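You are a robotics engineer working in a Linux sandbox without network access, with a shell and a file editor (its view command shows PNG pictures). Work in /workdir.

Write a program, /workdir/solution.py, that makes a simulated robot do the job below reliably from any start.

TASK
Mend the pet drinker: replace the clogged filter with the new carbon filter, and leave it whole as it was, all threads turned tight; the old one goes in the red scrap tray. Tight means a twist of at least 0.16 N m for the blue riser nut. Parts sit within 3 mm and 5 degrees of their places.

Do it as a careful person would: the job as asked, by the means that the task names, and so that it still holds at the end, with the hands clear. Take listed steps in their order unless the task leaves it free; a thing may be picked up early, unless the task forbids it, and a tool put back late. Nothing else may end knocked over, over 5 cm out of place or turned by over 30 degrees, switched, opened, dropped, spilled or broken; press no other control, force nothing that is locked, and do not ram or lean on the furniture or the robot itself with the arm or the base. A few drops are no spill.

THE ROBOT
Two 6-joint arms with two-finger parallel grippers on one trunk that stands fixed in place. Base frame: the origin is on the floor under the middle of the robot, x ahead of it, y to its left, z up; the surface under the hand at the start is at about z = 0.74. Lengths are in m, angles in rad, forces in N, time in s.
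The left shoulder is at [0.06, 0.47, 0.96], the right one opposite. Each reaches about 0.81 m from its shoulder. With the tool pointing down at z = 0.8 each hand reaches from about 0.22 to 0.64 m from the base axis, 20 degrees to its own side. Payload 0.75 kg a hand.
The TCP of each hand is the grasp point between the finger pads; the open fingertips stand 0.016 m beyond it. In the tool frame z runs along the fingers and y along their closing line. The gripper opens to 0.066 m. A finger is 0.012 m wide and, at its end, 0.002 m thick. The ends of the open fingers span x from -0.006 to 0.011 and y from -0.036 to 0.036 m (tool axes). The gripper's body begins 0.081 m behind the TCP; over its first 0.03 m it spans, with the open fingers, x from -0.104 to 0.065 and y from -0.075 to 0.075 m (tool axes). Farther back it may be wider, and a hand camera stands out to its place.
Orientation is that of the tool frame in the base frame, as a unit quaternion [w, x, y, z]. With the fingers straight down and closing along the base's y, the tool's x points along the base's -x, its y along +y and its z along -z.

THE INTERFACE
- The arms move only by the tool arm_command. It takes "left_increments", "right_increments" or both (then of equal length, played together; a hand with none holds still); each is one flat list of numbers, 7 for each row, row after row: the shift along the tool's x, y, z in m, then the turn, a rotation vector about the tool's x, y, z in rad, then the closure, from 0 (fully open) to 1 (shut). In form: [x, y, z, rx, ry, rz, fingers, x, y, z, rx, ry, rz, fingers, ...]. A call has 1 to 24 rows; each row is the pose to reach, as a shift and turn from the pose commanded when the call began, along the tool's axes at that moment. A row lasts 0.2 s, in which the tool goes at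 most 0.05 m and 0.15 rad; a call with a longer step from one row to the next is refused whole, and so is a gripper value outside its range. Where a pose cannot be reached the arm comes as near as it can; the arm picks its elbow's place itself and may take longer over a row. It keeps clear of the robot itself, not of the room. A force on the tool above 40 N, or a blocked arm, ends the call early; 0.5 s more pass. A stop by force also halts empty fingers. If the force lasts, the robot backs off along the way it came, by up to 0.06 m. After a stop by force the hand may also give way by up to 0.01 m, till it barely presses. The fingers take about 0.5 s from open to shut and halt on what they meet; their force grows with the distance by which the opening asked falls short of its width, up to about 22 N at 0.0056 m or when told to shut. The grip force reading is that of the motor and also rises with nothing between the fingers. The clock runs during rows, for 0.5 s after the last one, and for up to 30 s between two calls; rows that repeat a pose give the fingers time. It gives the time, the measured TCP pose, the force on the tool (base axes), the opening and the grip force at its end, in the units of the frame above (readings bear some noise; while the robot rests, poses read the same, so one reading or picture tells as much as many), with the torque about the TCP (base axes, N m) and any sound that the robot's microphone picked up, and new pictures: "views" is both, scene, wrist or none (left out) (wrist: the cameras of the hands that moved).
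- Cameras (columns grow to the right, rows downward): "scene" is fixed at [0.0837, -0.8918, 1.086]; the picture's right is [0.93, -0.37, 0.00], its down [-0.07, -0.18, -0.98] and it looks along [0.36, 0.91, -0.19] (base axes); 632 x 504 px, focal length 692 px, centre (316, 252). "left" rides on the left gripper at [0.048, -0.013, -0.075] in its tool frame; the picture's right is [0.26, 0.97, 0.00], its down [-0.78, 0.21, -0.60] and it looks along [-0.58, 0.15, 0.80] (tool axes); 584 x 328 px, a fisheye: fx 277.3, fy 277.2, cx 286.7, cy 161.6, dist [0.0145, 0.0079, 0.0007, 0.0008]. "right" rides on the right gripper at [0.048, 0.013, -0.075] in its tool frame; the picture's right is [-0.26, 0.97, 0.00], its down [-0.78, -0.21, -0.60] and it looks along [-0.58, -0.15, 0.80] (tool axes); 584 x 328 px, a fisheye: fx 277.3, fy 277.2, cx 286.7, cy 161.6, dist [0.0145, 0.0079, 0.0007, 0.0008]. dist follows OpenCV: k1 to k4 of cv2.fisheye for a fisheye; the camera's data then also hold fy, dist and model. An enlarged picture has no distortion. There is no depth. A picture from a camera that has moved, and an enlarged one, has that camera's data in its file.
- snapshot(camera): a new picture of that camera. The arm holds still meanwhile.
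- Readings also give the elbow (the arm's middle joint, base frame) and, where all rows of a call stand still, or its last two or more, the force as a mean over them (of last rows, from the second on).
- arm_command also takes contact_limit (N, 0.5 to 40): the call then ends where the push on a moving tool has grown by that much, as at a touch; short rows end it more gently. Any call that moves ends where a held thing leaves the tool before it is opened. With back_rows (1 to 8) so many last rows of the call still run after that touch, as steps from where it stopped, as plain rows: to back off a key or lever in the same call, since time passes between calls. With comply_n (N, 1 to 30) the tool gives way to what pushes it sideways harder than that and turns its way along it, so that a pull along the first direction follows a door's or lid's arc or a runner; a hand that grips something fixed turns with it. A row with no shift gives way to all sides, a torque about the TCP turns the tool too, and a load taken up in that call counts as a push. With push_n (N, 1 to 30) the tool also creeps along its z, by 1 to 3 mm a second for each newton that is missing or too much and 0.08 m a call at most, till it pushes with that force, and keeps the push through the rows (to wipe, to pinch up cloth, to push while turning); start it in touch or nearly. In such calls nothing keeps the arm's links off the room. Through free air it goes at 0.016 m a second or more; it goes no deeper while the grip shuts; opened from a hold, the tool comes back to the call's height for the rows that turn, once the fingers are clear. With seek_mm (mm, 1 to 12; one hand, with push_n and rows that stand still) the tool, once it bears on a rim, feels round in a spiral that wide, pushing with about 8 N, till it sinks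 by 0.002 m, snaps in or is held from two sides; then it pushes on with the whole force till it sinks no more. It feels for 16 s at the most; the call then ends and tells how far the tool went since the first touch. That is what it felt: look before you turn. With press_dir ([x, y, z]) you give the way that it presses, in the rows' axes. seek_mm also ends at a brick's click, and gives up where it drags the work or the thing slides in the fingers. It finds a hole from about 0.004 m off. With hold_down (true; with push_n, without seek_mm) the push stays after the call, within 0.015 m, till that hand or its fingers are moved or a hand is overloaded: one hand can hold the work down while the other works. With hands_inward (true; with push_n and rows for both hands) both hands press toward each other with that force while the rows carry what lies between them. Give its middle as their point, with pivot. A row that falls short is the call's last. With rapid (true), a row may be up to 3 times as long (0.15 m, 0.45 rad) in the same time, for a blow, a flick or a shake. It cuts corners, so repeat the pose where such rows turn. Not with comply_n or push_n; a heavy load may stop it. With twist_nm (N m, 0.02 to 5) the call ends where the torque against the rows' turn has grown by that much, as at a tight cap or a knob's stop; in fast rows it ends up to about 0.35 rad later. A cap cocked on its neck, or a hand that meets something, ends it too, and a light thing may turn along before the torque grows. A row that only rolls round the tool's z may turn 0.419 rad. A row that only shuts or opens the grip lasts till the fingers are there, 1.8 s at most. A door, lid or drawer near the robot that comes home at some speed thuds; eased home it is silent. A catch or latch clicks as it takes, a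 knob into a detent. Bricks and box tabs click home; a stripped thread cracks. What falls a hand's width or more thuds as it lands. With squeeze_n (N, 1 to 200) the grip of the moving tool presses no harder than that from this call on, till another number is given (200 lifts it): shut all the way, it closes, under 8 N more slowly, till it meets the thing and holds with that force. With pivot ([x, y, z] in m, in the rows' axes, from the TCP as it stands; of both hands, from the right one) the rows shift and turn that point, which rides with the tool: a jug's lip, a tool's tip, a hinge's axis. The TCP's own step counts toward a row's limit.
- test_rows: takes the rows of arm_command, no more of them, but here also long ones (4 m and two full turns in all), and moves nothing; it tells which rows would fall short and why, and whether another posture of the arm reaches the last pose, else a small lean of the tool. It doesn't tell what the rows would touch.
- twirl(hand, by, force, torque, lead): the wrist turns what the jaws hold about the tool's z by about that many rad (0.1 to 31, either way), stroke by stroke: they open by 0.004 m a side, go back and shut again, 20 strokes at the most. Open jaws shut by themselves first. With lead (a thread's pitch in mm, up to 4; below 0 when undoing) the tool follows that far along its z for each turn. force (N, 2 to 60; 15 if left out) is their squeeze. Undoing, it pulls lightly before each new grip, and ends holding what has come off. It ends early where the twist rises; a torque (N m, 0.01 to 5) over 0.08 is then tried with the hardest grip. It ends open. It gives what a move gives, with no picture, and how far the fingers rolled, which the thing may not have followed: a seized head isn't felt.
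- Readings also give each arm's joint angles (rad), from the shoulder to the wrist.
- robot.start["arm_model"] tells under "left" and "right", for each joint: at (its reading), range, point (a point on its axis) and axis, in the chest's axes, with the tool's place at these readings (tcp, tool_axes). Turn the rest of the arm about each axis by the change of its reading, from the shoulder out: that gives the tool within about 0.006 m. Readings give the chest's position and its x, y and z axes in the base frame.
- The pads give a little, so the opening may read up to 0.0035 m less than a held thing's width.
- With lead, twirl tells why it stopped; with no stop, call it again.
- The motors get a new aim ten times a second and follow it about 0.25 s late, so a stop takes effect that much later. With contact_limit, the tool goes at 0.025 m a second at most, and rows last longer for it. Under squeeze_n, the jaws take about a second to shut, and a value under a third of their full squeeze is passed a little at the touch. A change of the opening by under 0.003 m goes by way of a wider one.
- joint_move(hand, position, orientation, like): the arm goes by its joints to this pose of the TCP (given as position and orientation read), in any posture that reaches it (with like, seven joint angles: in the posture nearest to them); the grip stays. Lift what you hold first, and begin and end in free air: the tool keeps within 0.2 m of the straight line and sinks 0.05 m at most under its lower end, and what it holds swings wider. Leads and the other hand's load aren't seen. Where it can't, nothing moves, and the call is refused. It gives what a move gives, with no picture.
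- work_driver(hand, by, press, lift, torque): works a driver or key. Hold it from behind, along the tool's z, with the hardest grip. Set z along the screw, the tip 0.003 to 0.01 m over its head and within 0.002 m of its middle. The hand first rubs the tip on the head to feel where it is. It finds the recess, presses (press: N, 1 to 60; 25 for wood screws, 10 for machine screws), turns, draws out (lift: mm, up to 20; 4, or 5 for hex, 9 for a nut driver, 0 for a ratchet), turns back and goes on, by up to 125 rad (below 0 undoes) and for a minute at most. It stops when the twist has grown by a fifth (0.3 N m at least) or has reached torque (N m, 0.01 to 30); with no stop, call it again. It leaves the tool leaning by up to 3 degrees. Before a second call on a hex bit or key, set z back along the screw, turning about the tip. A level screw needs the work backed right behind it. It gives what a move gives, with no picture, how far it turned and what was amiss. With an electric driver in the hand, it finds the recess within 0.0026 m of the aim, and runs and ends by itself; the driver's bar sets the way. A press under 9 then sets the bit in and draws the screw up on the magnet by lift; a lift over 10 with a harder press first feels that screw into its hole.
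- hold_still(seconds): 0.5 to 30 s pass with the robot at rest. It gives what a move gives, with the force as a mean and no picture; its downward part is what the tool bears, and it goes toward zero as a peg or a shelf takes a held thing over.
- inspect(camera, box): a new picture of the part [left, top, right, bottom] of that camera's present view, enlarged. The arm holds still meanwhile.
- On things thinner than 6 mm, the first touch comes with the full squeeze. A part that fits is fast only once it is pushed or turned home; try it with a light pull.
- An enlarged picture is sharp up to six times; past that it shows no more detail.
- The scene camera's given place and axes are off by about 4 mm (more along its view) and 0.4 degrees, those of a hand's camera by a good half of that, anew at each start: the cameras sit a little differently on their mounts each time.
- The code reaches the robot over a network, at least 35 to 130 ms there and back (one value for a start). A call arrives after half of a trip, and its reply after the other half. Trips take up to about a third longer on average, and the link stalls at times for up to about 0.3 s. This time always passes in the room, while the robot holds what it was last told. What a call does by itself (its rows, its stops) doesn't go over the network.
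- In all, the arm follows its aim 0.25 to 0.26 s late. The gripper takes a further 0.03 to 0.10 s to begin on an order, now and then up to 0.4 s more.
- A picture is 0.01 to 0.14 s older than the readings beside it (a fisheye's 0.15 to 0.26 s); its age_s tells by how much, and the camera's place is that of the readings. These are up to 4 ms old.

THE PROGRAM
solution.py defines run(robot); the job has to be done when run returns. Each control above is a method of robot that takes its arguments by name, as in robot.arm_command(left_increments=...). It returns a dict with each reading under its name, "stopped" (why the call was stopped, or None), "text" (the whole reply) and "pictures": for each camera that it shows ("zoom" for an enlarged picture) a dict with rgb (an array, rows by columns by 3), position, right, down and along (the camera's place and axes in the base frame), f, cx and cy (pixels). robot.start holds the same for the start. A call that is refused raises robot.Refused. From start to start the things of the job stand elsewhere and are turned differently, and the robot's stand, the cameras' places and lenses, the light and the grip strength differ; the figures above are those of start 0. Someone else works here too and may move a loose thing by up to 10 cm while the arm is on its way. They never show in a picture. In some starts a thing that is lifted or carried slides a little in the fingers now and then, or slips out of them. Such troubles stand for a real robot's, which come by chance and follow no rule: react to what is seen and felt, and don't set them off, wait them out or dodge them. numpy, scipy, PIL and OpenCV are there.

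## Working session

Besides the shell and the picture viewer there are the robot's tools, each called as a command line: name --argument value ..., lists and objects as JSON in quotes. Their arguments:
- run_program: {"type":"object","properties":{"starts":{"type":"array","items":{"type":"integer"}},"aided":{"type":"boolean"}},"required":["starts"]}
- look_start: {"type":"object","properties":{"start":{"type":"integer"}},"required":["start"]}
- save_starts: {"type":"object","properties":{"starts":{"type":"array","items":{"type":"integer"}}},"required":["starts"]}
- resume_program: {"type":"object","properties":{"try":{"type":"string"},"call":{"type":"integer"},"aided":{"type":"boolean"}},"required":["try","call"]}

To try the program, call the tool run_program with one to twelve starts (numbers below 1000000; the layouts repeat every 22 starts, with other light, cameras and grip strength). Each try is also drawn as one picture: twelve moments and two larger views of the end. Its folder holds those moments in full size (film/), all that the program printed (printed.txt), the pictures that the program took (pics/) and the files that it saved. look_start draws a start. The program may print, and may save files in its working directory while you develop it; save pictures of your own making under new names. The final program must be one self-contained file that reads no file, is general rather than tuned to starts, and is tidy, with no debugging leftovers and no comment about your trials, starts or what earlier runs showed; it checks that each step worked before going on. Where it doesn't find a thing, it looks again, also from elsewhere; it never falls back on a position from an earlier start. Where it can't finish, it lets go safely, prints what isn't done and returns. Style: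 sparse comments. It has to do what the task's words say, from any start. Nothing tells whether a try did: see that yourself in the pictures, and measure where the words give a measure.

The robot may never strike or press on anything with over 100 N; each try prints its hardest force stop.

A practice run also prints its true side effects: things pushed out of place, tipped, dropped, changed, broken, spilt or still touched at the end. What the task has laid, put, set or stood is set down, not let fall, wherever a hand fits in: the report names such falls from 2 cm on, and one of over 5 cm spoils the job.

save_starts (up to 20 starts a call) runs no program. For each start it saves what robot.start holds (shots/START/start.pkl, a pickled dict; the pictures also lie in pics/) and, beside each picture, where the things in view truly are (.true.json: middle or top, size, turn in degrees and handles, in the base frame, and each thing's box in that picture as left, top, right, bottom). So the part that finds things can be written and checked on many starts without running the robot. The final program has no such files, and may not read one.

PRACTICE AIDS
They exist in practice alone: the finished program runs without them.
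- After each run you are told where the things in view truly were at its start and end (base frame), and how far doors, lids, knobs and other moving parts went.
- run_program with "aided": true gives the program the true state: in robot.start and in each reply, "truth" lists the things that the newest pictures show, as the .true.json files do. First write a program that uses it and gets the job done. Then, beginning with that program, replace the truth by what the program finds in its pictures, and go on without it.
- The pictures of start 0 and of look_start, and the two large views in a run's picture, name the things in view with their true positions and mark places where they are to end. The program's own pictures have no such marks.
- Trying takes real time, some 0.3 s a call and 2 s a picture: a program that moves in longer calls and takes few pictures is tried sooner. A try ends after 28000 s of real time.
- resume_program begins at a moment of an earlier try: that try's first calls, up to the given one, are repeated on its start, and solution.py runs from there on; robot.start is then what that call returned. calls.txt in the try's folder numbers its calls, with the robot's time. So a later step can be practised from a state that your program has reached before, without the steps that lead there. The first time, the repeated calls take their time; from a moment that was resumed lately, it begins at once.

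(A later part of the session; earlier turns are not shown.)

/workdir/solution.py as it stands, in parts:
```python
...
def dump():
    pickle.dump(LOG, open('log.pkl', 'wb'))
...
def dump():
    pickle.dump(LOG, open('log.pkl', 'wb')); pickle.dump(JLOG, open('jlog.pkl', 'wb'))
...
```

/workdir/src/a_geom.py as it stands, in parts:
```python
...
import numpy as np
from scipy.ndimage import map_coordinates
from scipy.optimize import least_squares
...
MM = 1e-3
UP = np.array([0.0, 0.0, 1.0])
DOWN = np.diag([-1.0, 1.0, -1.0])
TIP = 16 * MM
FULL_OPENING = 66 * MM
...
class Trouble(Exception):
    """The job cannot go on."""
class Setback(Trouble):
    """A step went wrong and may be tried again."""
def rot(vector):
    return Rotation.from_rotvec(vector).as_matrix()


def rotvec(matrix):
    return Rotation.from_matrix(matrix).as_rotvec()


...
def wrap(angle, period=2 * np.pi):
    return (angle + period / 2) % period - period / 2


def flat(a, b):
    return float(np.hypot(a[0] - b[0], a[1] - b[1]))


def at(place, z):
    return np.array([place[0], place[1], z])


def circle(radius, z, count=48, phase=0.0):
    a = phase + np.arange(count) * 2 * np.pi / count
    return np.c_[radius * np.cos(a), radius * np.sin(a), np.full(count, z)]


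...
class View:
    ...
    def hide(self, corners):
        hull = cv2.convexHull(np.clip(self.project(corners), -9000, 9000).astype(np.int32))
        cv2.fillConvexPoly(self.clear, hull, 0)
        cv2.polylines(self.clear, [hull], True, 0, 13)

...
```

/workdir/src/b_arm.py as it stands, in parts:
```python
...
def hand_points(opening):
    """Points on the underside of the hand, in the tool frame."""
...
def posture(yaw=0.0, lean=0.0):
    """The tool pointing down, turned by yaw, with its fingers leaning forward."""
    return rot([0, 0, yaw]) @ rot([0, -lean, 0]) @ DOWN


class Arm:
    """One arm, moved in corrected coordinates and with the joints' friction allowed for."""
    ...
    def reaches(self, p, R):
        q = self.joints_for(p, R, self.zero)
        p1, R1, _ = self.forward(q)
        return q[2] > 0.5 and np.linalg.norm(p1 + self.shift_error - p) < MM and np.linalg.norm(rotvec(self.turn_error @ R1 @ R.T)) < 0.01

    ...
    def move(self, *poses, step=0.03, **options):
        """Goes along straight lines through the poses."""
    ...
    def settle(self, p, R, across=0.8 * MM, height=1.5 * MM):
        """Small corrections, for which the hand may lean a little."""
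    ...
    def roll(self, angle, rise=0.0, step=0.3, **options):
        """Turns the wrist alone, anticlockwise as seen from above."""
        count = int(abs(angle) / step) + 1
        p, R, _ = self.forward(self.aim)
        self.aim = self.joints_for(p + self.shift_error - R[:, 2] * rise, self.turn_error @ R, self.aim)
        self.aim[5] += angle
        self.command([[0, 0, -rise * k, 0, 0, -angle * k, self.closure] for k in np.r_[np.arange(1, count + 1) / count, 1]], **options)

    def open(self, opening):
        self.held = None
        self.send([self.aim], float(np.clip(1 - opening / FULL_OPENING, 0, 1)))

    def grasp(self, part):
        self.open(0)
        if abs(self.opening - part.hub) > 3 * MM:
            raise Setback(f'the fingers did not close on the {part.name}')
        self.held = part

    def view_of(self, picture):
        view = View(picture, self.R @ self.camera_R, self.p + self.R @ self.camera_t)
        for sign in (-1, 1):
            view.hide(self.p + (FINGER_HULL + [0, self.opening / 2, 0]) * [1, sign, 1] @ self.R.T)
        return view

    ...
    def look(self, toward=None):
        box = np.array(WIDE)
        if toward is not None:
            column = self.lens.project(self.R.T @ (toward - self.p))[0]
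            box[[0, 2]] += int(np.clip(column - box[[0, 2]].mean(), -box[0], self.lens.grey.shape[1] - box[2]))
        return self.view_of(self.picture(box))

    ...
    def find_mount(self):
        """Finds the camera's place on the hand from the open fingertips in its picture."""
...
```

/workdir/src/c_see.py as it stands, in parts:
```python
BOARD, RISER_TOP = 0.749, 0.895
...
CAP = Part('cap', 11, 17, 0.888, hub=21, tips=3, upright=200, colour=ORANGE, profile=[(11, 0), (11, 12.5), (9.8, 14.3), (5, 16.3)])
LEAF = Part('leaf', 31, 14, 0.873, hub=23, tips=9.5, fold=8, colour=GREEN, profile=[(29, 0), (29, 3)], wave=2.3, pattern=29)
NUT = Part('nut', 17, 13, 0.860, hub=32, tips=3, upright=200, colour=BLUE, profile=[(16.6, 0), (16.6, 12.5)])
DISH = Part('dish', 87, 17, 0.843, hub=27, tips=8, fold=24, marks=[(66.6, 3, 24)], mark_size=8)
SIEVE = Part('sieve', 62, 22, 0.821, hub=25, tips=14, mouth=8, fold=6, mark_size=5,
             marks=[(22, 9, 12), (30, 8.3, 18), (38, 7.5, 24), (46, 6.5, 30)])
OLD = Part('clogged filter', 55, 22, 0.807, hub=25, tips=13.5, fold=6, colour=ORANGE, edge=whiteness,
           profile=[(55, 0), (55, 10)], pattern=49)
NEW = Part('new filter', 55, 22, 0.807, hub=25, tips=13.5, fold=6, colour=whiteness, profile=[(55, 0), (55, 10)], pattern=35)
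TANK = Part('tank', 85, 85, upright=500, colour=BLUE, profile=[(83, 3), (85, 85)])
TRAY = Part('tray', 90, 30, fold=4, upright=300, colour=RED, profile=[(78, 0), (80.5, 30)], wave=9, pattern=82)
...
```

```bash
cd /workdir && cat > src/d_job.py <<'E'


# The drinker's board, and the places on it that are tried first, from the drinker's axis.
BOARD_SPAN = np.array([(-0.195, -0.4), (0.135, 0.4)])
HANDOVER = (-0.14, -0.08)
PLACES = {CAP: (-0.14, 0.185), LEAF: (-0.06, 0.185), NUT: (0.02, 0.18), DISH: (0.035, 0.305), SIEVE: (-0.125, 0.31)}
HOVER = RISER_TOP + 0.04
TRAY_FLOOR = BOARD + 4 * MM
LEAD = 2 * MM / (2 * np.pi)
THREAD = 12 * MM
WRIST = 2.85


class Job:
    def __init__(self, robot):
        self.robot = robot
        self.left, self.right = Arm(robot, 'left'), Arm(robot, 'right')
        self.stack, self.loose = [OLD, SIEVE, DISH, NUT, LEAF, CAP], {}
        self.tank = self.middle = self.dish_yaw = self.busy = None
        self.tank_turn, self.yaws = 0.0, {}
        self.levelled = False

    # Room to move

    def obstacles(self, but=None):
        """Everything on the board, as upright cylinders: middle, radius and top."""
        things = [(place, part.radius, place[2] + part.height) for part, place in self.loose.items() if part is not but]
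        if self.tank is not None:
            things += [(self.tank, TANK.radius, BOARD + TANK.height), (self.tank, 7 * MM, RISER_TOP)]
            things += [(self.tank, part.radius, part.seat + part.height) for part in self.stack]
        return things

    def lowest(self, points, p, gap, but=None):
        """The least height of the TCP over p at which these points, given from it, touch nothing."""
        z = BOARD - points[:, 2].min()
        for middle, radius, top in self.obstacles(but):
            over = np.linalg.norm(points[:, :2] + p[:2] - middle[:2], axis=1) < radius + gap
            if over.any():
                z = max(z, top - points[over, 2].min())
        return z

    def rest(self, arm):
        side = np.sign(arm.shoulder[1])
        self.travel(arm, np.array([0.3, side * 0.42, 0.97]), posture())

    def travel(self, arm, p, R):
        """Goes to the pose over everything in the way, and no higher than that takes."""
        other, self.busy = self.busy, None
        if other not in (None, arm):
            self.rest(other)
        self.busy = arm
        turn = rotvec(R @ arm.R.T)
        count = int(max(flat(arm.p, p) / 0.028, np.linalg.norm(turn) / 0.11)) + 2
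        poses = [(arm.p + (p - arm.p) * k, rot(turn * k) @ arm.R) for k in np.linspace(0, 1, count)]
        heights = []
        for p1, R1 in poses:
            points = hand_points(arm.opening if arm.held else FULL_OPENING) @ R1.T
            if arm.held:
                points = np.r_[points, R1 @ arm.foot + np.concatenate([circle(arm.held.radius * k, 0, 24) for k in (0, 0.3, 0.65, 1)])]
            heights.append(max(self.lowest(points, p1, 0.02, arm.held) + 0.012, BOARD + 0.025 - points[:, 2].min()))
        heights = maximum_filter1d(heights, 3)
        heights[0], heights[-1] = max(heights[0], arm.p[2]), max(heights[-1], p[2])
        heights = np.minimum(np.maximum.accumulate(heights), np.maximum.accumulate(heights[::-1])[::-1])
        heights = np.maximum(heights, [p1[2] for p1, _ in poses])
        poses = [(at(p1, z), R1) for (p1, R1), z in zip(poses, heights)]
        arm.move(poses[0], *poses, poses[-1], (p, R), step=0.035, closure=None if arm.held else 0)

    def grip_pose(self, part, place, R):
        lean = np.hypot(*R[:2, 2])
        return place + UP * (part.tips + (4 + 4 * lean) * MM) - R @ [8 * MM * lean, 0, TIP - 4 * MM]

    def hold(self, arm, part, place, lean=0.0):
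        """An orientation in which the hand can work on the part at that place, or None."""
        outward = np.arctan2(*(place - arm.shoulder)[1::-1])
        for yaw in np.radians([0, 20, -20, 40, -40, 65, -65, 90, -90][:3 if lean else 9]) + (outward if lean else 0):
            R = posture(yaw, lean)
            p, points = self.grip_pose(part, place, R), hand_points(part.hub + 0.022) @ R.T
            if (self.lowest(points[points[:, 2] > 0], p, 0.012, part) < p[2] - 0.004
                    and self.lowest(points, p, 0.004, part) < p[2] + 0.004
                    and p[0] + points[:, 0].max() < self.middle[0] + BOARD_SPAN[1, 0] + 0.05
                    and np.hypot(*p[:2]) > 0.23 and arm.reaches(p, R) and arm.reaches(p + UP * 0.05, R)):
                return R
        return None

    def lean_for(self, arm, part, *places):
        """The least lean with which the hand can work at all these places, or None."""
        for lean in np.radians([0] if arm is self.left else [0, 10, 17, 24]):
            if all(self.hold(arm, part, place, lean) is not None for place in places):
                return lean
        return None

    def free_spot(self, part, *arms):
        low, high = self.middle + BOARD_SPAN + np.array([[1], [-1]]) * (0.6 * part.radius + 0.015)
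        spots = np.mgrid[low[0]:high[0]:0.005, low[1]:high[1]:0.005].reshape(2, -1).T
        for middle, radius, _ in self.obstacles(part):
            spots = spots[np.linalg.norm(spots - middle[:2], axis=1) > radius + part.radius + 0.014]
        for arm in arms:
            spots = spots[np.linalg.norm(spots - arm.shoulder[:2], axis=1) < (0.575 if arm is self.left else 0.635)]
        wish = self.middle + (HANDOVER if len(arms) > 1 else PLACES.get(part, HANDOVER))
        spots = spots[np.argsort(np.linalg.norm(spots - wish, axis=1))]
        while len(spots):
            if all(self.lean_for(arm, part, at(spots[0], BOARD)) is not None for arm in arms):
                return at(spots[0], BOARD)
            spots = spots[np.linalg.norm(spots - spots[0], axis=1) > 0.012]
        return None

    # Looking

    def sight(self, view, part, near, spread=0.015, rise=0.012):
        if part in self.stack and part is not CAP:
            view.hide(at(self.tank, 0) + np.r_[circle(7 * MM, part.seat + part.height), circle(7 * MM, RISER_TOP)])
        found = see(view, part, near, spread, rise)
        return found if found and found.p[0] < self.middle[0] + BOARD_SPAN[1, 0] + 0.03 else None

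    def search(self, part, hint, levels):
        """Looks over the board from place to place, beginning at the hint."""
        places = self.middle + np.array([(x, y) for x in (-0.15, -0.02, 0.1) for y in np.arange(-0.36, 0.4, 0.18)])
        for place in [hint[:2], *places[np.argsort(np.linalg.norm(places - hint[:2], axis=1))]]:
            arm = min(self.left, self.right, key=lambda a: flat(place, a.shoulder))
            out = place - [0.04, 0] - arm.shoulder[:2]
            p = arm.shoulder[:2] + out * min(1, 0.52 / np.linalg.norm(out))
            self.travel(arm, at(p * max(1, 0.25 / np.linalg.norm(p)), 0.95), posture())
            view = arm.look(toward=at(place, BOARD))
            for z in levels:
                found = self.sight(view, part, at(place, z), 0.2, 0.03)
                if found:
                    return at(found.p, z)
        raise Trouble(f'the {part.name} is nowhere to be seen')

    def note_tank(self, found):
        self.tank = found.p[:2]
        if DISH in self.stack:
            if self.dish_yaw is not None:
                self.tank_turn += wrap(found.yaw - self.dish_yaw, 2 * np.pi / DISH.fold)
            self.dish_yaw = found.yaw

    def tank_sign(self):
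        """The part that shows where the tank is, and its height."""
        return (DISH, DISH.seat) if DISH in self.stack else (TANK, BOARD)

    def over_tank(self):
        """Takes the empty left hand over the riser and measures its place from there."""
        arm, (part, z) = self.left, self.tank_sign()
        for _ in range(4):
            if flat(arm.p, self.tank) > 4 * MM or abs(arm.p[2] - HOVER) > 0.008 or abs(arm.yaw) > 0.1 or arm.closure:
                self.travel(arm, at(self.tank, HOVER), posture())
            view = arm.look()
            found = self.sight(view, part, at(self.tank, z), 0.03)
            if not found:
                self.tank = self.search(part, self.tank, [z])[:2]
                continue
            self.note_tank(found)
            if flat(arm.p, self.tank) < 6 * MM:
                return view
        raise Trouble('the drinker cannot be made out')

    def over(self, arm, part, lean=0.0):
        """Takes the empty hand over a loose part and measures its place from there."""
        for _ in range(4):
            place = self.loose[part]
            R = self.hold(arm, part, place, lean)
            if R is None:
                raise Setback(f'the {part.name} is out of reach')
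            self.travel(arm, self.grip_pose(part, place, R) + UP * 0.04, R)
            arm.find_mount()
            found = self.sight(arm.look(), part, place, 0.04, 0.02)
            if not found:
                self.locate(part)
                continue
            if arm is self.right and part.edge is whiteness and abs(place[2] - BOARD) < 0.003 and found.tilt < 9:
                self.loose[part] = arm.level(found, BOARD)
                if found.tilt > 1.5:
                    continue
                return self.loose[part], R
            self.loose[part] = at(found.p, place[2])
            if flat(found.p, place) < 0.012:
                height = np.clip(found.p[2], place[2] - 0.012, place[2] + (0.012 if part.fold else 1.5 * MM))
                return at(found.p, height), rot(np.cross(UP, found.axis) * (part.fold > 0 and found.tilt > 2)) @ R
        raise Setback(f'the {part.name} does not keep its place')

    def locate(self, part):
        """Finds a part that is not where it was thought to be."""
        hint = self.loose.pop(part, self.tank)
        if flat(hint, self.tank) < 0.05:
            found = self.sight(self.over_tank(), part, at(self.tank, part.seat + 0.005), 0.006, 0.013)
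            if found:
                self.stack += [] if part in self.stack else [part]
                return
        self.stack = [other for other in self.stack if other is not part]
        in_dish = [DISH.seat + 3 * MM] if DISH in self.stack else []
        self.loose[part] = self.search(part, hint, [BOARD] + in_dish)

    def in_hand(self, arm, view=None):
        """Measures how the held part sits in the fingers, and hides it in the view."""
        part, view = arm.held, view or arm.look()
        found = see(view, part, arm.p + arm.R @ arm.foot, 0.01, 0.012)
        if found:
            arm.foot = arm.R.T @ (found.p - arm.p)
        view.hide(arm.p + arm.R @ arm.foot + np.r_[circle(part.radius, 0), circle(part.radius, 0.7 * part.height)])
        return found

    def survey(self):
        arm = self.left
        found = see(arm.view_of(self.robot.start['pictures']['left']), DISH, at(arm.p, DISH.seat), 0.45, 0.035)
        self.rest(self.right)
        for y in (0.1, 0.25, 0.0, 0.4):
            if not found:
                self.travel(arm, np.array([0.3, y, 1.03]), posture())
                found = see(arm.look(), DISH, at(arm.p, DISH.seat), 0.45, 0.035)
        if not found:
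            raise Trouble('the drinker is nowhere to be seen')
        self.tank = self.middle = arm.level(found, DISH.seat)[:2]
        self.travel(arm, at(self.tank, HOVER + 0.012), posture())
        arm.find_mount()
        found = self.sight(self.over_tank(), DISH, at(self.tank, DISH.seat))
        self.tank = self.middle = arm.level(found, DISH.seat)[:2]
        for part, side in (NEW, (-0.1, -0.18)), (TRAY, (0.0, -0.3)):
            self.loose[part] = self.search(part, self.middle + side, [BOARD])
            if part is NEW and self.lean_for(self.right, NEW, self.loose[NEW]) is not None:
                self.over(self.right, NEW, self.lean_for(self.right, NEW, self.loose[NEW]))

    # Handling

    def grip(self, arm, part, place, R):
        p = self.grip_pose(part, place, R)
        arm.move((at(p, arm.p[2]), R), (p + UP * 0.008, R), closure=1 - (part.hub + 0.02) / FULL_OPENING, step=0.015)
        arm.move((p + UP * MM, R), step=0.004)
        arm.settle(p, R, height=1.3 * MM)
        arm.grasp(part)
        arm.foot = arm.R.T @ (place - arm.p)

    def take(self, arm, part, lean=0.0):
        place, R = self.over(arm, part, lean)
        self.grip(arm, part, place, R)
        arm.move((arm.p + UP * 0.02, arm.R), step=0.007)
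        self.in_hand(arm)

    def let_go(self, arm, z):
        arm.open(arm.opening + 0.014)
        arm.move((at(arm.p, z), arm.R), step=0.015)
        arm.open(FULL_OPENING)

    def set_down(self, arm, spot, lean=0.0):
        part = arm.held
        R = None if spot is None else self.hold(arm, part, spot, lean)
        if R is None:
            raise Trouble(f'there is no room for the {part.name}')
        self.travel(arm, spot + UP * 0.04 - R @ arm.foot, R)
        found = self.in_hand(arm)
        if found and part.fold and 3 < found.tilt < 20:
            R = rot(np.cross(found.axis, UP)) @ arm.R
        arm.move((spot + UP * 0.008 - R @ arm.foot, R), step=0.012)
        arm.settle(spot + UP * 0.008 - R @ arm.foot, R, across=1.5 * MM, height=2.5 * MM)
        for _ in range(3):
            push, z = arm.push, arm.p[2]
            drop = max((arm.p + arm.R @ arm.foot)[2] - spot[2], 0) + 2 * MM
            arm.move((arm.p - UP * drop, arm.R), step=0.003, touching=True)
            if arm.push > push + 3 or z - arm.p[2] < drop - 2 * MM or (arm.p + arm.R @ arm.foot)[2] < spot[2] - MM:
                break
        self.loose[part] = at(arm.p + arm.R @ arm.foot, spot[2])
        self.let_go(arm, arm.p[2] + 0.04)
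        found = self.sight(arm.look(), part, self.loose[part])
        if not found:
            raise Setback(f'the {part.name} is not where it was put')
        self.loose[part] = at(found.p, spot[2])
        return found

    def carry(self, arm, part, spot):
        lean = None if spot is None else self.lean_for(arm, part, self.loose[part], spot)
        if lean is None:
            raise Trouble(f'the {part.name} cannot be reached or passed on')
        self.take(arm, part, lean)
        return self.set_down(arm, spot, lean)

    # The nut

    def regrip_nut(self, wrist, z):
        """Rolls the open hand to that wrist angle and grips the nut about its axis. Returns the nut's height."""
        arm = self.left
        arm.open(0.052)
        arm.roll(wrist - arm.q[5])
        view = arm.look()
        dish = self.sight(view, DISH, at(self.tank, DISH.seat))
        if dish:
            self.note_tank(dish)
        nut = self.sight(view, NUT, at(self.tank, z), 0.006)
        if nut and abs(nut.p[2] - z) > 3.5 * MM:
            z = float(np.clip(nut.p[2], NUT.seat, NUT.seat + THREAD))
        arm.settle(self.grip_pose(NUT, at(self.tank, z), DOWN), posture(arm.yaw), across=MM, height=2 * MM)
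        arm.grasp(NUT)
        arm.held = None
        return z

    def unscrew(self, z):
        arm = self.left
        arm.held, straight = None, arm.q[5]
        arm.roll(0.6, step=0.08)
        for stroke in range(12):
            last = z + (straight + WRIST) * LEAD > NUT.seat + THREAD + 0.4 * MM and arm.q[5] < straight
            turn = (straight if last else WRIST) - arm.q[5]
            arm.roll(turn, rise=0.8 * turn * LEAD)
            if arm.stopped:
                raise Setback('the nut does not turn')
            z += turn * LEAD
            if last:
                low = arm.p[2]
                arm.move((arm.p + UP * 0.005, arm.R), step=0.002, touching=True)
                if arm.p[2] > low + 2.5 * MM and arm.push > -7:
                    arm.held = NUT
                    return
                arm.move((at(arm.p, low), arm.R), step=0.003, touching=True)
                z -= 2 * MM
            z += self.regrip_nut(-WRIST, min(z, NUT.seat + THREAD)) - min(z, NUT.seat + THREAD)
        raise Setback('the nut does not come off')

    def tighten(self):
        arm = self.left
        nut = self.sight(self.over_tank(), NUT, at(self.tank, NUT.seat + THREAD / 2), 0.006)
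        if not nut:
            raise Setback('the nut is not on the riser')
        z = float(np.clip(nut.p[2] + 2 * MM, NUT.seat, NUT.seat + THREAD))
        arm.move((self.grip_pose(NUT, at(self.tank, z), DOWN), DOWN), closure=0.2, step=0.012)
        for stroke in range(12):
            z = self.regrip_nut(WRIST, z)
            arm.move((arm.p - UP * 2 * MM, arm.R), touching=True)
            slow = z < NUT.seat + 5 * MM
            while arm.q[5] > 0.1 - WRIST and not arm.stopped:
                before, turn = arm.q[5], max(-WRIST - arm.q[5], -1.95 if slow else -6)
                arm.roll(turn, rise=turn * LEAD, step=0.09 if slow else 0.3, twist_nm=0.12)
                z = max(z + (arm.q[5] - before) * LEAD, NUT.seat)
            if arm.stopped and slow:
                break
        else:
            raise Setback('the nut does not go tight')
        self.cinch(z)
        self.let_go(arm, HOVER)
        arm.roll(-arm.yaw)

    def cinch(self, z):
        arm = self.left
        if arm.q[5] < 1 - WRIST:
            self.regrip_nut(0, z)
        arm.move((arm.p - UP * 2 * MM, arm.R), touching=True)
        turn = self.tank_turn
        for _ in range(12):
            arm.roll(-0.07)
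            dish = self.sight(arm.look(), DISH, at(self.tank, DISH.seat))
            if dish:
                self.note_tank(dish)
            if abs(self.tank_turn - turn) > 0.1 or arm.twist > 0.4:
                return

    # The steps of the job

    def remove(self, part):
        arm = self.left
        if part in self.stack:
            found = self.sight(self.over_tank(), part, at(self.tank, part.seat + 0.005), 0.006, 0.013)
            if not found:
                raise Setback(f'the {part.name} is not seen on the riser')
            self.yaws[NEW if part is OLD else part] = found.yaw - self.tank_turn
            z = part.seat if found.p[2] < part.seat + 3 * MM else found.p[2]
            self.grip(arm, part, at(self.tank, z), DOWN)
            if part is NUT:
                self.unscrew(z)
            clear = max(RISER_TOP + 0.012 - (arm.R @ arm.foot)[2], arm.p[2] + 0.02)
            arm.move((arm.p + UP * 0.008, arm.R), step=0.003)
            arm.move((at(self.tank, clear), arm.R), step=0.01)
            self.stack.remove(part)
            self.dish_yaw = self.dish_yaw if DISH in self.stack else None
        elif abs(self.loose[part][2] - BOARD) < 0.02:
            return
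        else:
            self.take(arm, part)
        spot = self.free_spot(part, self.left, self.right) if part is OLD else None
        self.set_down(arm, self.free_spot(part, arm) if spot is None else spot)

    def scrap(self, part):
        if self.lean_for(self.right, part, self.loose[part]) is None:
            self.carry(self.left, part, self.free_spot(part, self.left, self.right))
        self.over(self.right, part, self.lean_for(self.right, part, self.loose[part]))
        tray = self.loose.pop(TRAY)
        try:
            for _ in range(3):
                spot = at(tray, TRAY_FLOOR)
                lean = self.lean_for(self.right, part, spot)
                if lean is None:
                    raise Trouble('the tray is out of reach')
                R = self.hold(self.right, part, spot, lean)
                self.travel(self.right, self.grip_pose(part, spot, R) + UP * 0.07, R)
                found = self.sight(self.right.look(), TRAY, tray, 0.04, 0.02)
                tray = at(found.p, BOARD) if found else self.search(TRAY, tray, [BOARD])
                if found and flat(tray, spot) < 0.012:
                    break
            found = self.carry(self.right, part, at(tray, TRAY_FLOOR))
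            if found.tilt > 5 or flat(found.p, tray) > 0.01:
                raise Setback('the clogged filter does not lie flat in the tray')
        finally:
            self.loose[TRAY] = tray

    def slip_on(self, part):
        """Puts the held part over the riser and lowers it as far as it goes."""
        arm = self.left
        sign, level = self.tank_sign()
        if sign is TANK:
            self.travel(arm, at(self.tank + [-0.03, part.radius + 0.06], HOVER), posture())
            view = arm.look(toward=at(self.tank, BOARD + TANK.height))
            self.in_hand(arm, view)
            if not self.sight(view, TANK, at(self.tank, level), 0.008) and not self.doubted:
                self.doubted = True
                raise Setback('the drinker is not where it was')
        found = self.in_hand(arm)
        yaw = wrap(self.yaws[part] + self.tank_turn - found.yaw + arm.yaw, 2 * np.pi / part.fold) if found and part.fold else 0
        R, z = posture(yaw), RISER_TOP + 5 * MM - part.mouth
        self.travel(arm, at(self.tank, z + 0.004) - R @ arm.foot, R)
        for shift in np.array([(0, 0), (0, 0), (2.5, 0), (-2.5, 0), (0, 2.5), (0, -2.5)]) * MM:
            view = arm.look()
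            found = self.in_hand(arm, view)
            if found and part.fold and found.tilt > 2.5:
                if found.tilt > 12:
                    raise Setback(f'the {part.name} sits askew in the fingers')
                R = rot(np.cross(found.axis, UP)) @ arm.R
            if sign is DISH:
                dish = self.sight(view, DISH, at(self.tank, level))
                if not dish:
                    raise Setback('the drinker is not where it was')
                self.note_tank(dish)
            arm.settle(at(self.tank + shift, z) - R @ arm.foot, R, height=2 * MM)
            high = arm.p
            arm.move((at(arm.p, z - 0.014 - (arm.R @ arm.foot)[2]), arm.R), step=0.003, touching=True)
            if (arm.p + arm.R @ arm.foot)[2] + part.mouth < RISER_TOP - (2.5 if part is CAP else 3.5) * MM:
                break
            arm.move((high + UP * 0.003, R), step=0.005)
        else:
            raise Setback(f'the {part.name} does not go on the riser')
        seat = part.seat + (THREAD if part is NUT else 0)
        if part is not CAP:
            arm.move((at(arm.p, seat + 0.004 - (arm.R @ arm.foot)[2]), arm.R), step=0.008, touching=True, contact_limit=20)
        for _ in range(4):
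            above = (arm.p + arm.R @ arm.foot)[2] - seat
            if above > 0.012 or arm.push > (18 if part is CAP else 5):
                break
            arm.move((arm.p - UP * (max(above, 0) + 2.5 * MM), arm.R), step=0.003, touching=True)
        if (arm.p + arm.R @ arm.foot)[2] > seat + 0.005:
            raise Setback(f'the {part.name} sticks on the riser')
        self.loose.pop(part)
        self.stack.append(part)
        self.let_go(arm, HOVER)

    def fit(self, part):
        if part not in self.stack:
            if self.lean_for(self.left, part, self.loose[part]) is None:
                self.carry(self.right, part, self.free_spot(part, self.left, self.right))
            if self.busy is not self.left or flat(self.left.p, self.tank) > 0.01:
                self.over_tank()
            self.take(self.left, part)
            self.slip_on(part)
        if part is NUT:
            self.tighten()
        found = self.sight(self.over_tank(), part, at(self.tank, part.seat), 0.006)
        if not found or found.tilt > 4 or found.p[2] > part.seat + 3 * MM:
            raise Setback(f'the {part.name} is not seated')

    def recover(self, part):
        arm = self.busy
        if arm.held:
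            on_riser = flat(arm.p, self.tank) < 0.02
            arm.move((at(arm.p, HOVER if on_riser else arm.p[2] + 0.02), arm.R), step=0.01)
            self.stack = [other for other in self.stack if other is not part]
            self.set_down(arm, self.free_spot(part, arm), np.arccos(-arm.R[2, 2]) * (arm is self.right))
        else:
            if arm.opening < 0.01 and part not in self.stack:
                self.loose[part] = arm.p
            arm.open(min(FULL_OPENING, max(arm.opening + 0.014, 0.03)))
            arm.move((at(arm.p, max(arm.p[2], min(arm.p[2] + 0.04, HOVER))), arm.R), step=0.015)
            if abs(arm.yaw) > 1.8:
                arm.roll(-arm.q[5])
            self.locate(part)
        self.over_tank()

    def persist(self, step, part):
        self.doubted, failed = False, False
        for _ in range(6):
            try:
                if failed:
                    self.recover(part)
                return step(part)
            except Setback as setback:
                failed = True
                print(f'{setback}: trying again')
        raise Trouble(f'the {part.name} gave trouble too often')

    def steps(self):
        for part in self.stack[::-1]:
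            yield self.remove, part
        early = self.lean_for(self.right, OLD, self.loose[OLD]) is not None
        yield from [(self.scrap, OLD), (self.fit, NEW)][::1 if early else -1]
        for part in SIEVE, DISH, NUT, LEAF, CAP:
            yield self.fit, part

    def run(self):
        self.survey()
        for step, part in self.steps():
            self.persist(step, part)
        self.rest(self.busy)


def run(robot):
    Job(robot).run()
E
sed -i 's/from scipy.ndimage import map_coordinates/from scipy.ndimage import map_coordinates, maximum_filter1d/' src/a_geom.py
cat > src/dbg.py <<'E'


import pickle, time, traceback, functools
np.set_printoptions(precision=1, suppress=True, linewidth=200)
LOG, TRUTH, OUT, NOW = [], {}, [], dict(n=0, t=0, tag='')
NAMES = {'cap': 'orange spout cap', 'leaf': 'green leaf spout', 'nut': 'blue riser nut', 'dish': 'white drinking dish', 'sieve': 'steel hair sieve', 'clogged filter': 'clogged filter', 'new filter': 'carbon filter', 'tank': 'pet drinker tank', 'tray': 'red scrap tray'}
def say(*a):
    OUT.append('%3d %4.0f ' % (NOW['n'], NOW['t']) + ' '.join(str(x) for x in a))
    open('trace.txt', 'a').write(OUT[-1] + '\n')
class Spy:
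    def __init__(self, robot):
        self._r = robot; self.start = robot.start; self.Refused = robot.Refused
        self.note(robot.start)
    def note(self, r):
        for t in r.get('truth', []) or []: TRUTH[t['name']] = t
        NOW['t'] = r.get('time', NOW['t'])
    def __getattr__(self, name):
        f = getattr(self._r, name)
        def call(**kw):
            r = f(**kw); NOW['n'] += 1; self.note(r)
            extra = [l for l in r['text'].split('\n') if not l.startswith(('time:', 'left_', 'right_', 'chest', 'left joints allow', 'right joints allow')) and 'times; it has an f' not in l and l.strip() and not l.startswith(('stops so far', 'stopped in'))]
            if extra or r.get('stopped'): say('   !!', r.get('stopped'), ' / '.join(extra))
            if name == 'arm_command':
                s = 'left' if 'left_increments' in kw else 'right'
                say('      .', s[0], len(kw[s + '_increments']) // 7, np.array(r[s + '_position']) * 1e3, 'j7 %.2f op %.1f' % (r[s + '_joint angles'][6], r[s + '_opening'] * 1e3), 'F', r[s + '_ft_force'], 'Tz', r[s + '_ft_torque'][2])
            return r
        return call
_see = see
def see(view, part, near, spread=0.015, rise=0.012):
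    t = time.process_time(); f = _see(view, part, near, spread, rise); T = TRUTH.get(NAMES[part.name])
    if not LOG or LOG[-1]['view']['rgb'] is not view.rgb: LOG.append(dict(n=NOW['n'], tag=NOW['tag'], view={k: v for k, v in view.__dict__.items() if k not in ('grey', 'smooth', 'clear')}, asks=[]))
    LOG[-1]['asks'].append(dict(part=part.name, near=np.array(near), spread=spread, rise=rise, clear=np.packbits(view.clear), found=f and dict(f.__dict__), truth=T))
    say('    see', part.name, np.array(near) * 1e3, f and ((f.p - near) * 1e3, np.degrees(f.axis[:2]), 'yaw %.1f sup %.2f' % (np.degrees(f.yaw), f.support)), T and (T['centre'], T['yaw'], T['tilt']), '%.1fs' % (time.process_time() - t))
    return f
def _wrap(cls, name, depth):
    f = getattr(cls, name)
    def g(self, *a, **k):
        say(' ' * depth + name, *[x.name if isinstance(x, Part) else x.side if isinstance(x, Arm) else np.round(x, 3).tolist() if isinstance(x, (float, np.ndarray)) and np.ndim(x) < 2 else '' for x in a])
        if depth == 0: NOW['tag'] = name + ' ' + (a[0].name if a else '')
        try: return f(self, *a, **k)
        except Trouble as e:
            say(' ' * depth + 'TROUBLE in', name, e); raise
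    setattr(cls, name, g)
for _n in 'survey remove scrap fit recover'.split(): _wrap(Job, _n, 0)
for _n in 'search locate over over_tank grip set_down slip_on unscrew tighten cinch regrip_nut'.split(): _wrap(Job, _n, 2)
_persist = Job.persist
def persist(self, step, part):
    state = {k: v for k, v in self.__dict__.items() if k not in ('robot', 'left', 'right', 'busy', 'stack', 'loose', 'yaws')}
    pickle.dump(dict(job=state, busy=self.busy.side, stack=[p.name for p in self.stack], loose={p.name: v for p, v in self.loose.items()}, yaws={p.name: v for p, v in self.yaws.items()},
        arms={a.side: {k: v for k, v in a.__dict__.items() if k not in ('robot', 'lens')} for a in (self.left, self.right)}, lens={a.side: a.lens.__dict__ for a in (self.left, self.right)} if False else None),
        open('state_%d_%s_%s.pkl' % (NOW['n'], getattr(step, '__name__', ''), part.name.split()[0]), 'wb'))
    return _persist(self, step, part)
Job.persist = persist
_run = run
def run(robot):
    try: _run(Spy(robot))
    except Trouble as e: print('TROUBLE', e)
    finally:
        for e in LOG: e['view'] = dict(e['view'], rgb=cv2.imencode('.webp', e['view']['rgb'], [cv2.IMWRITE_WEBP_QUALITY, 101])[1])
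        pickle.dump(LOG, open('log.pkl', 'wb'))
E
cat > build.sh <<'E'
#!/bin/sh
cd /workdir; if [ "$1" = final ]; then cat src/a_geom.py src/b_arm.py src/c_see.py src/d_job.py > solution.py; else cat src/a_geom.py src/b_arm.py src/c_see.py src/d_job.py src/dbg.py $1 > solution.py; fi
python3 -c "import solution"
E
chmod +x build.sh; ./build.sh; df -h /workdir | tail -1; free -g | head -2
```

```text
/dev/vda        252G  1.8G   80G   3% /
               total        used        free      shared  buff/cache   available
Mem:               3           0           3           0           0           3
```

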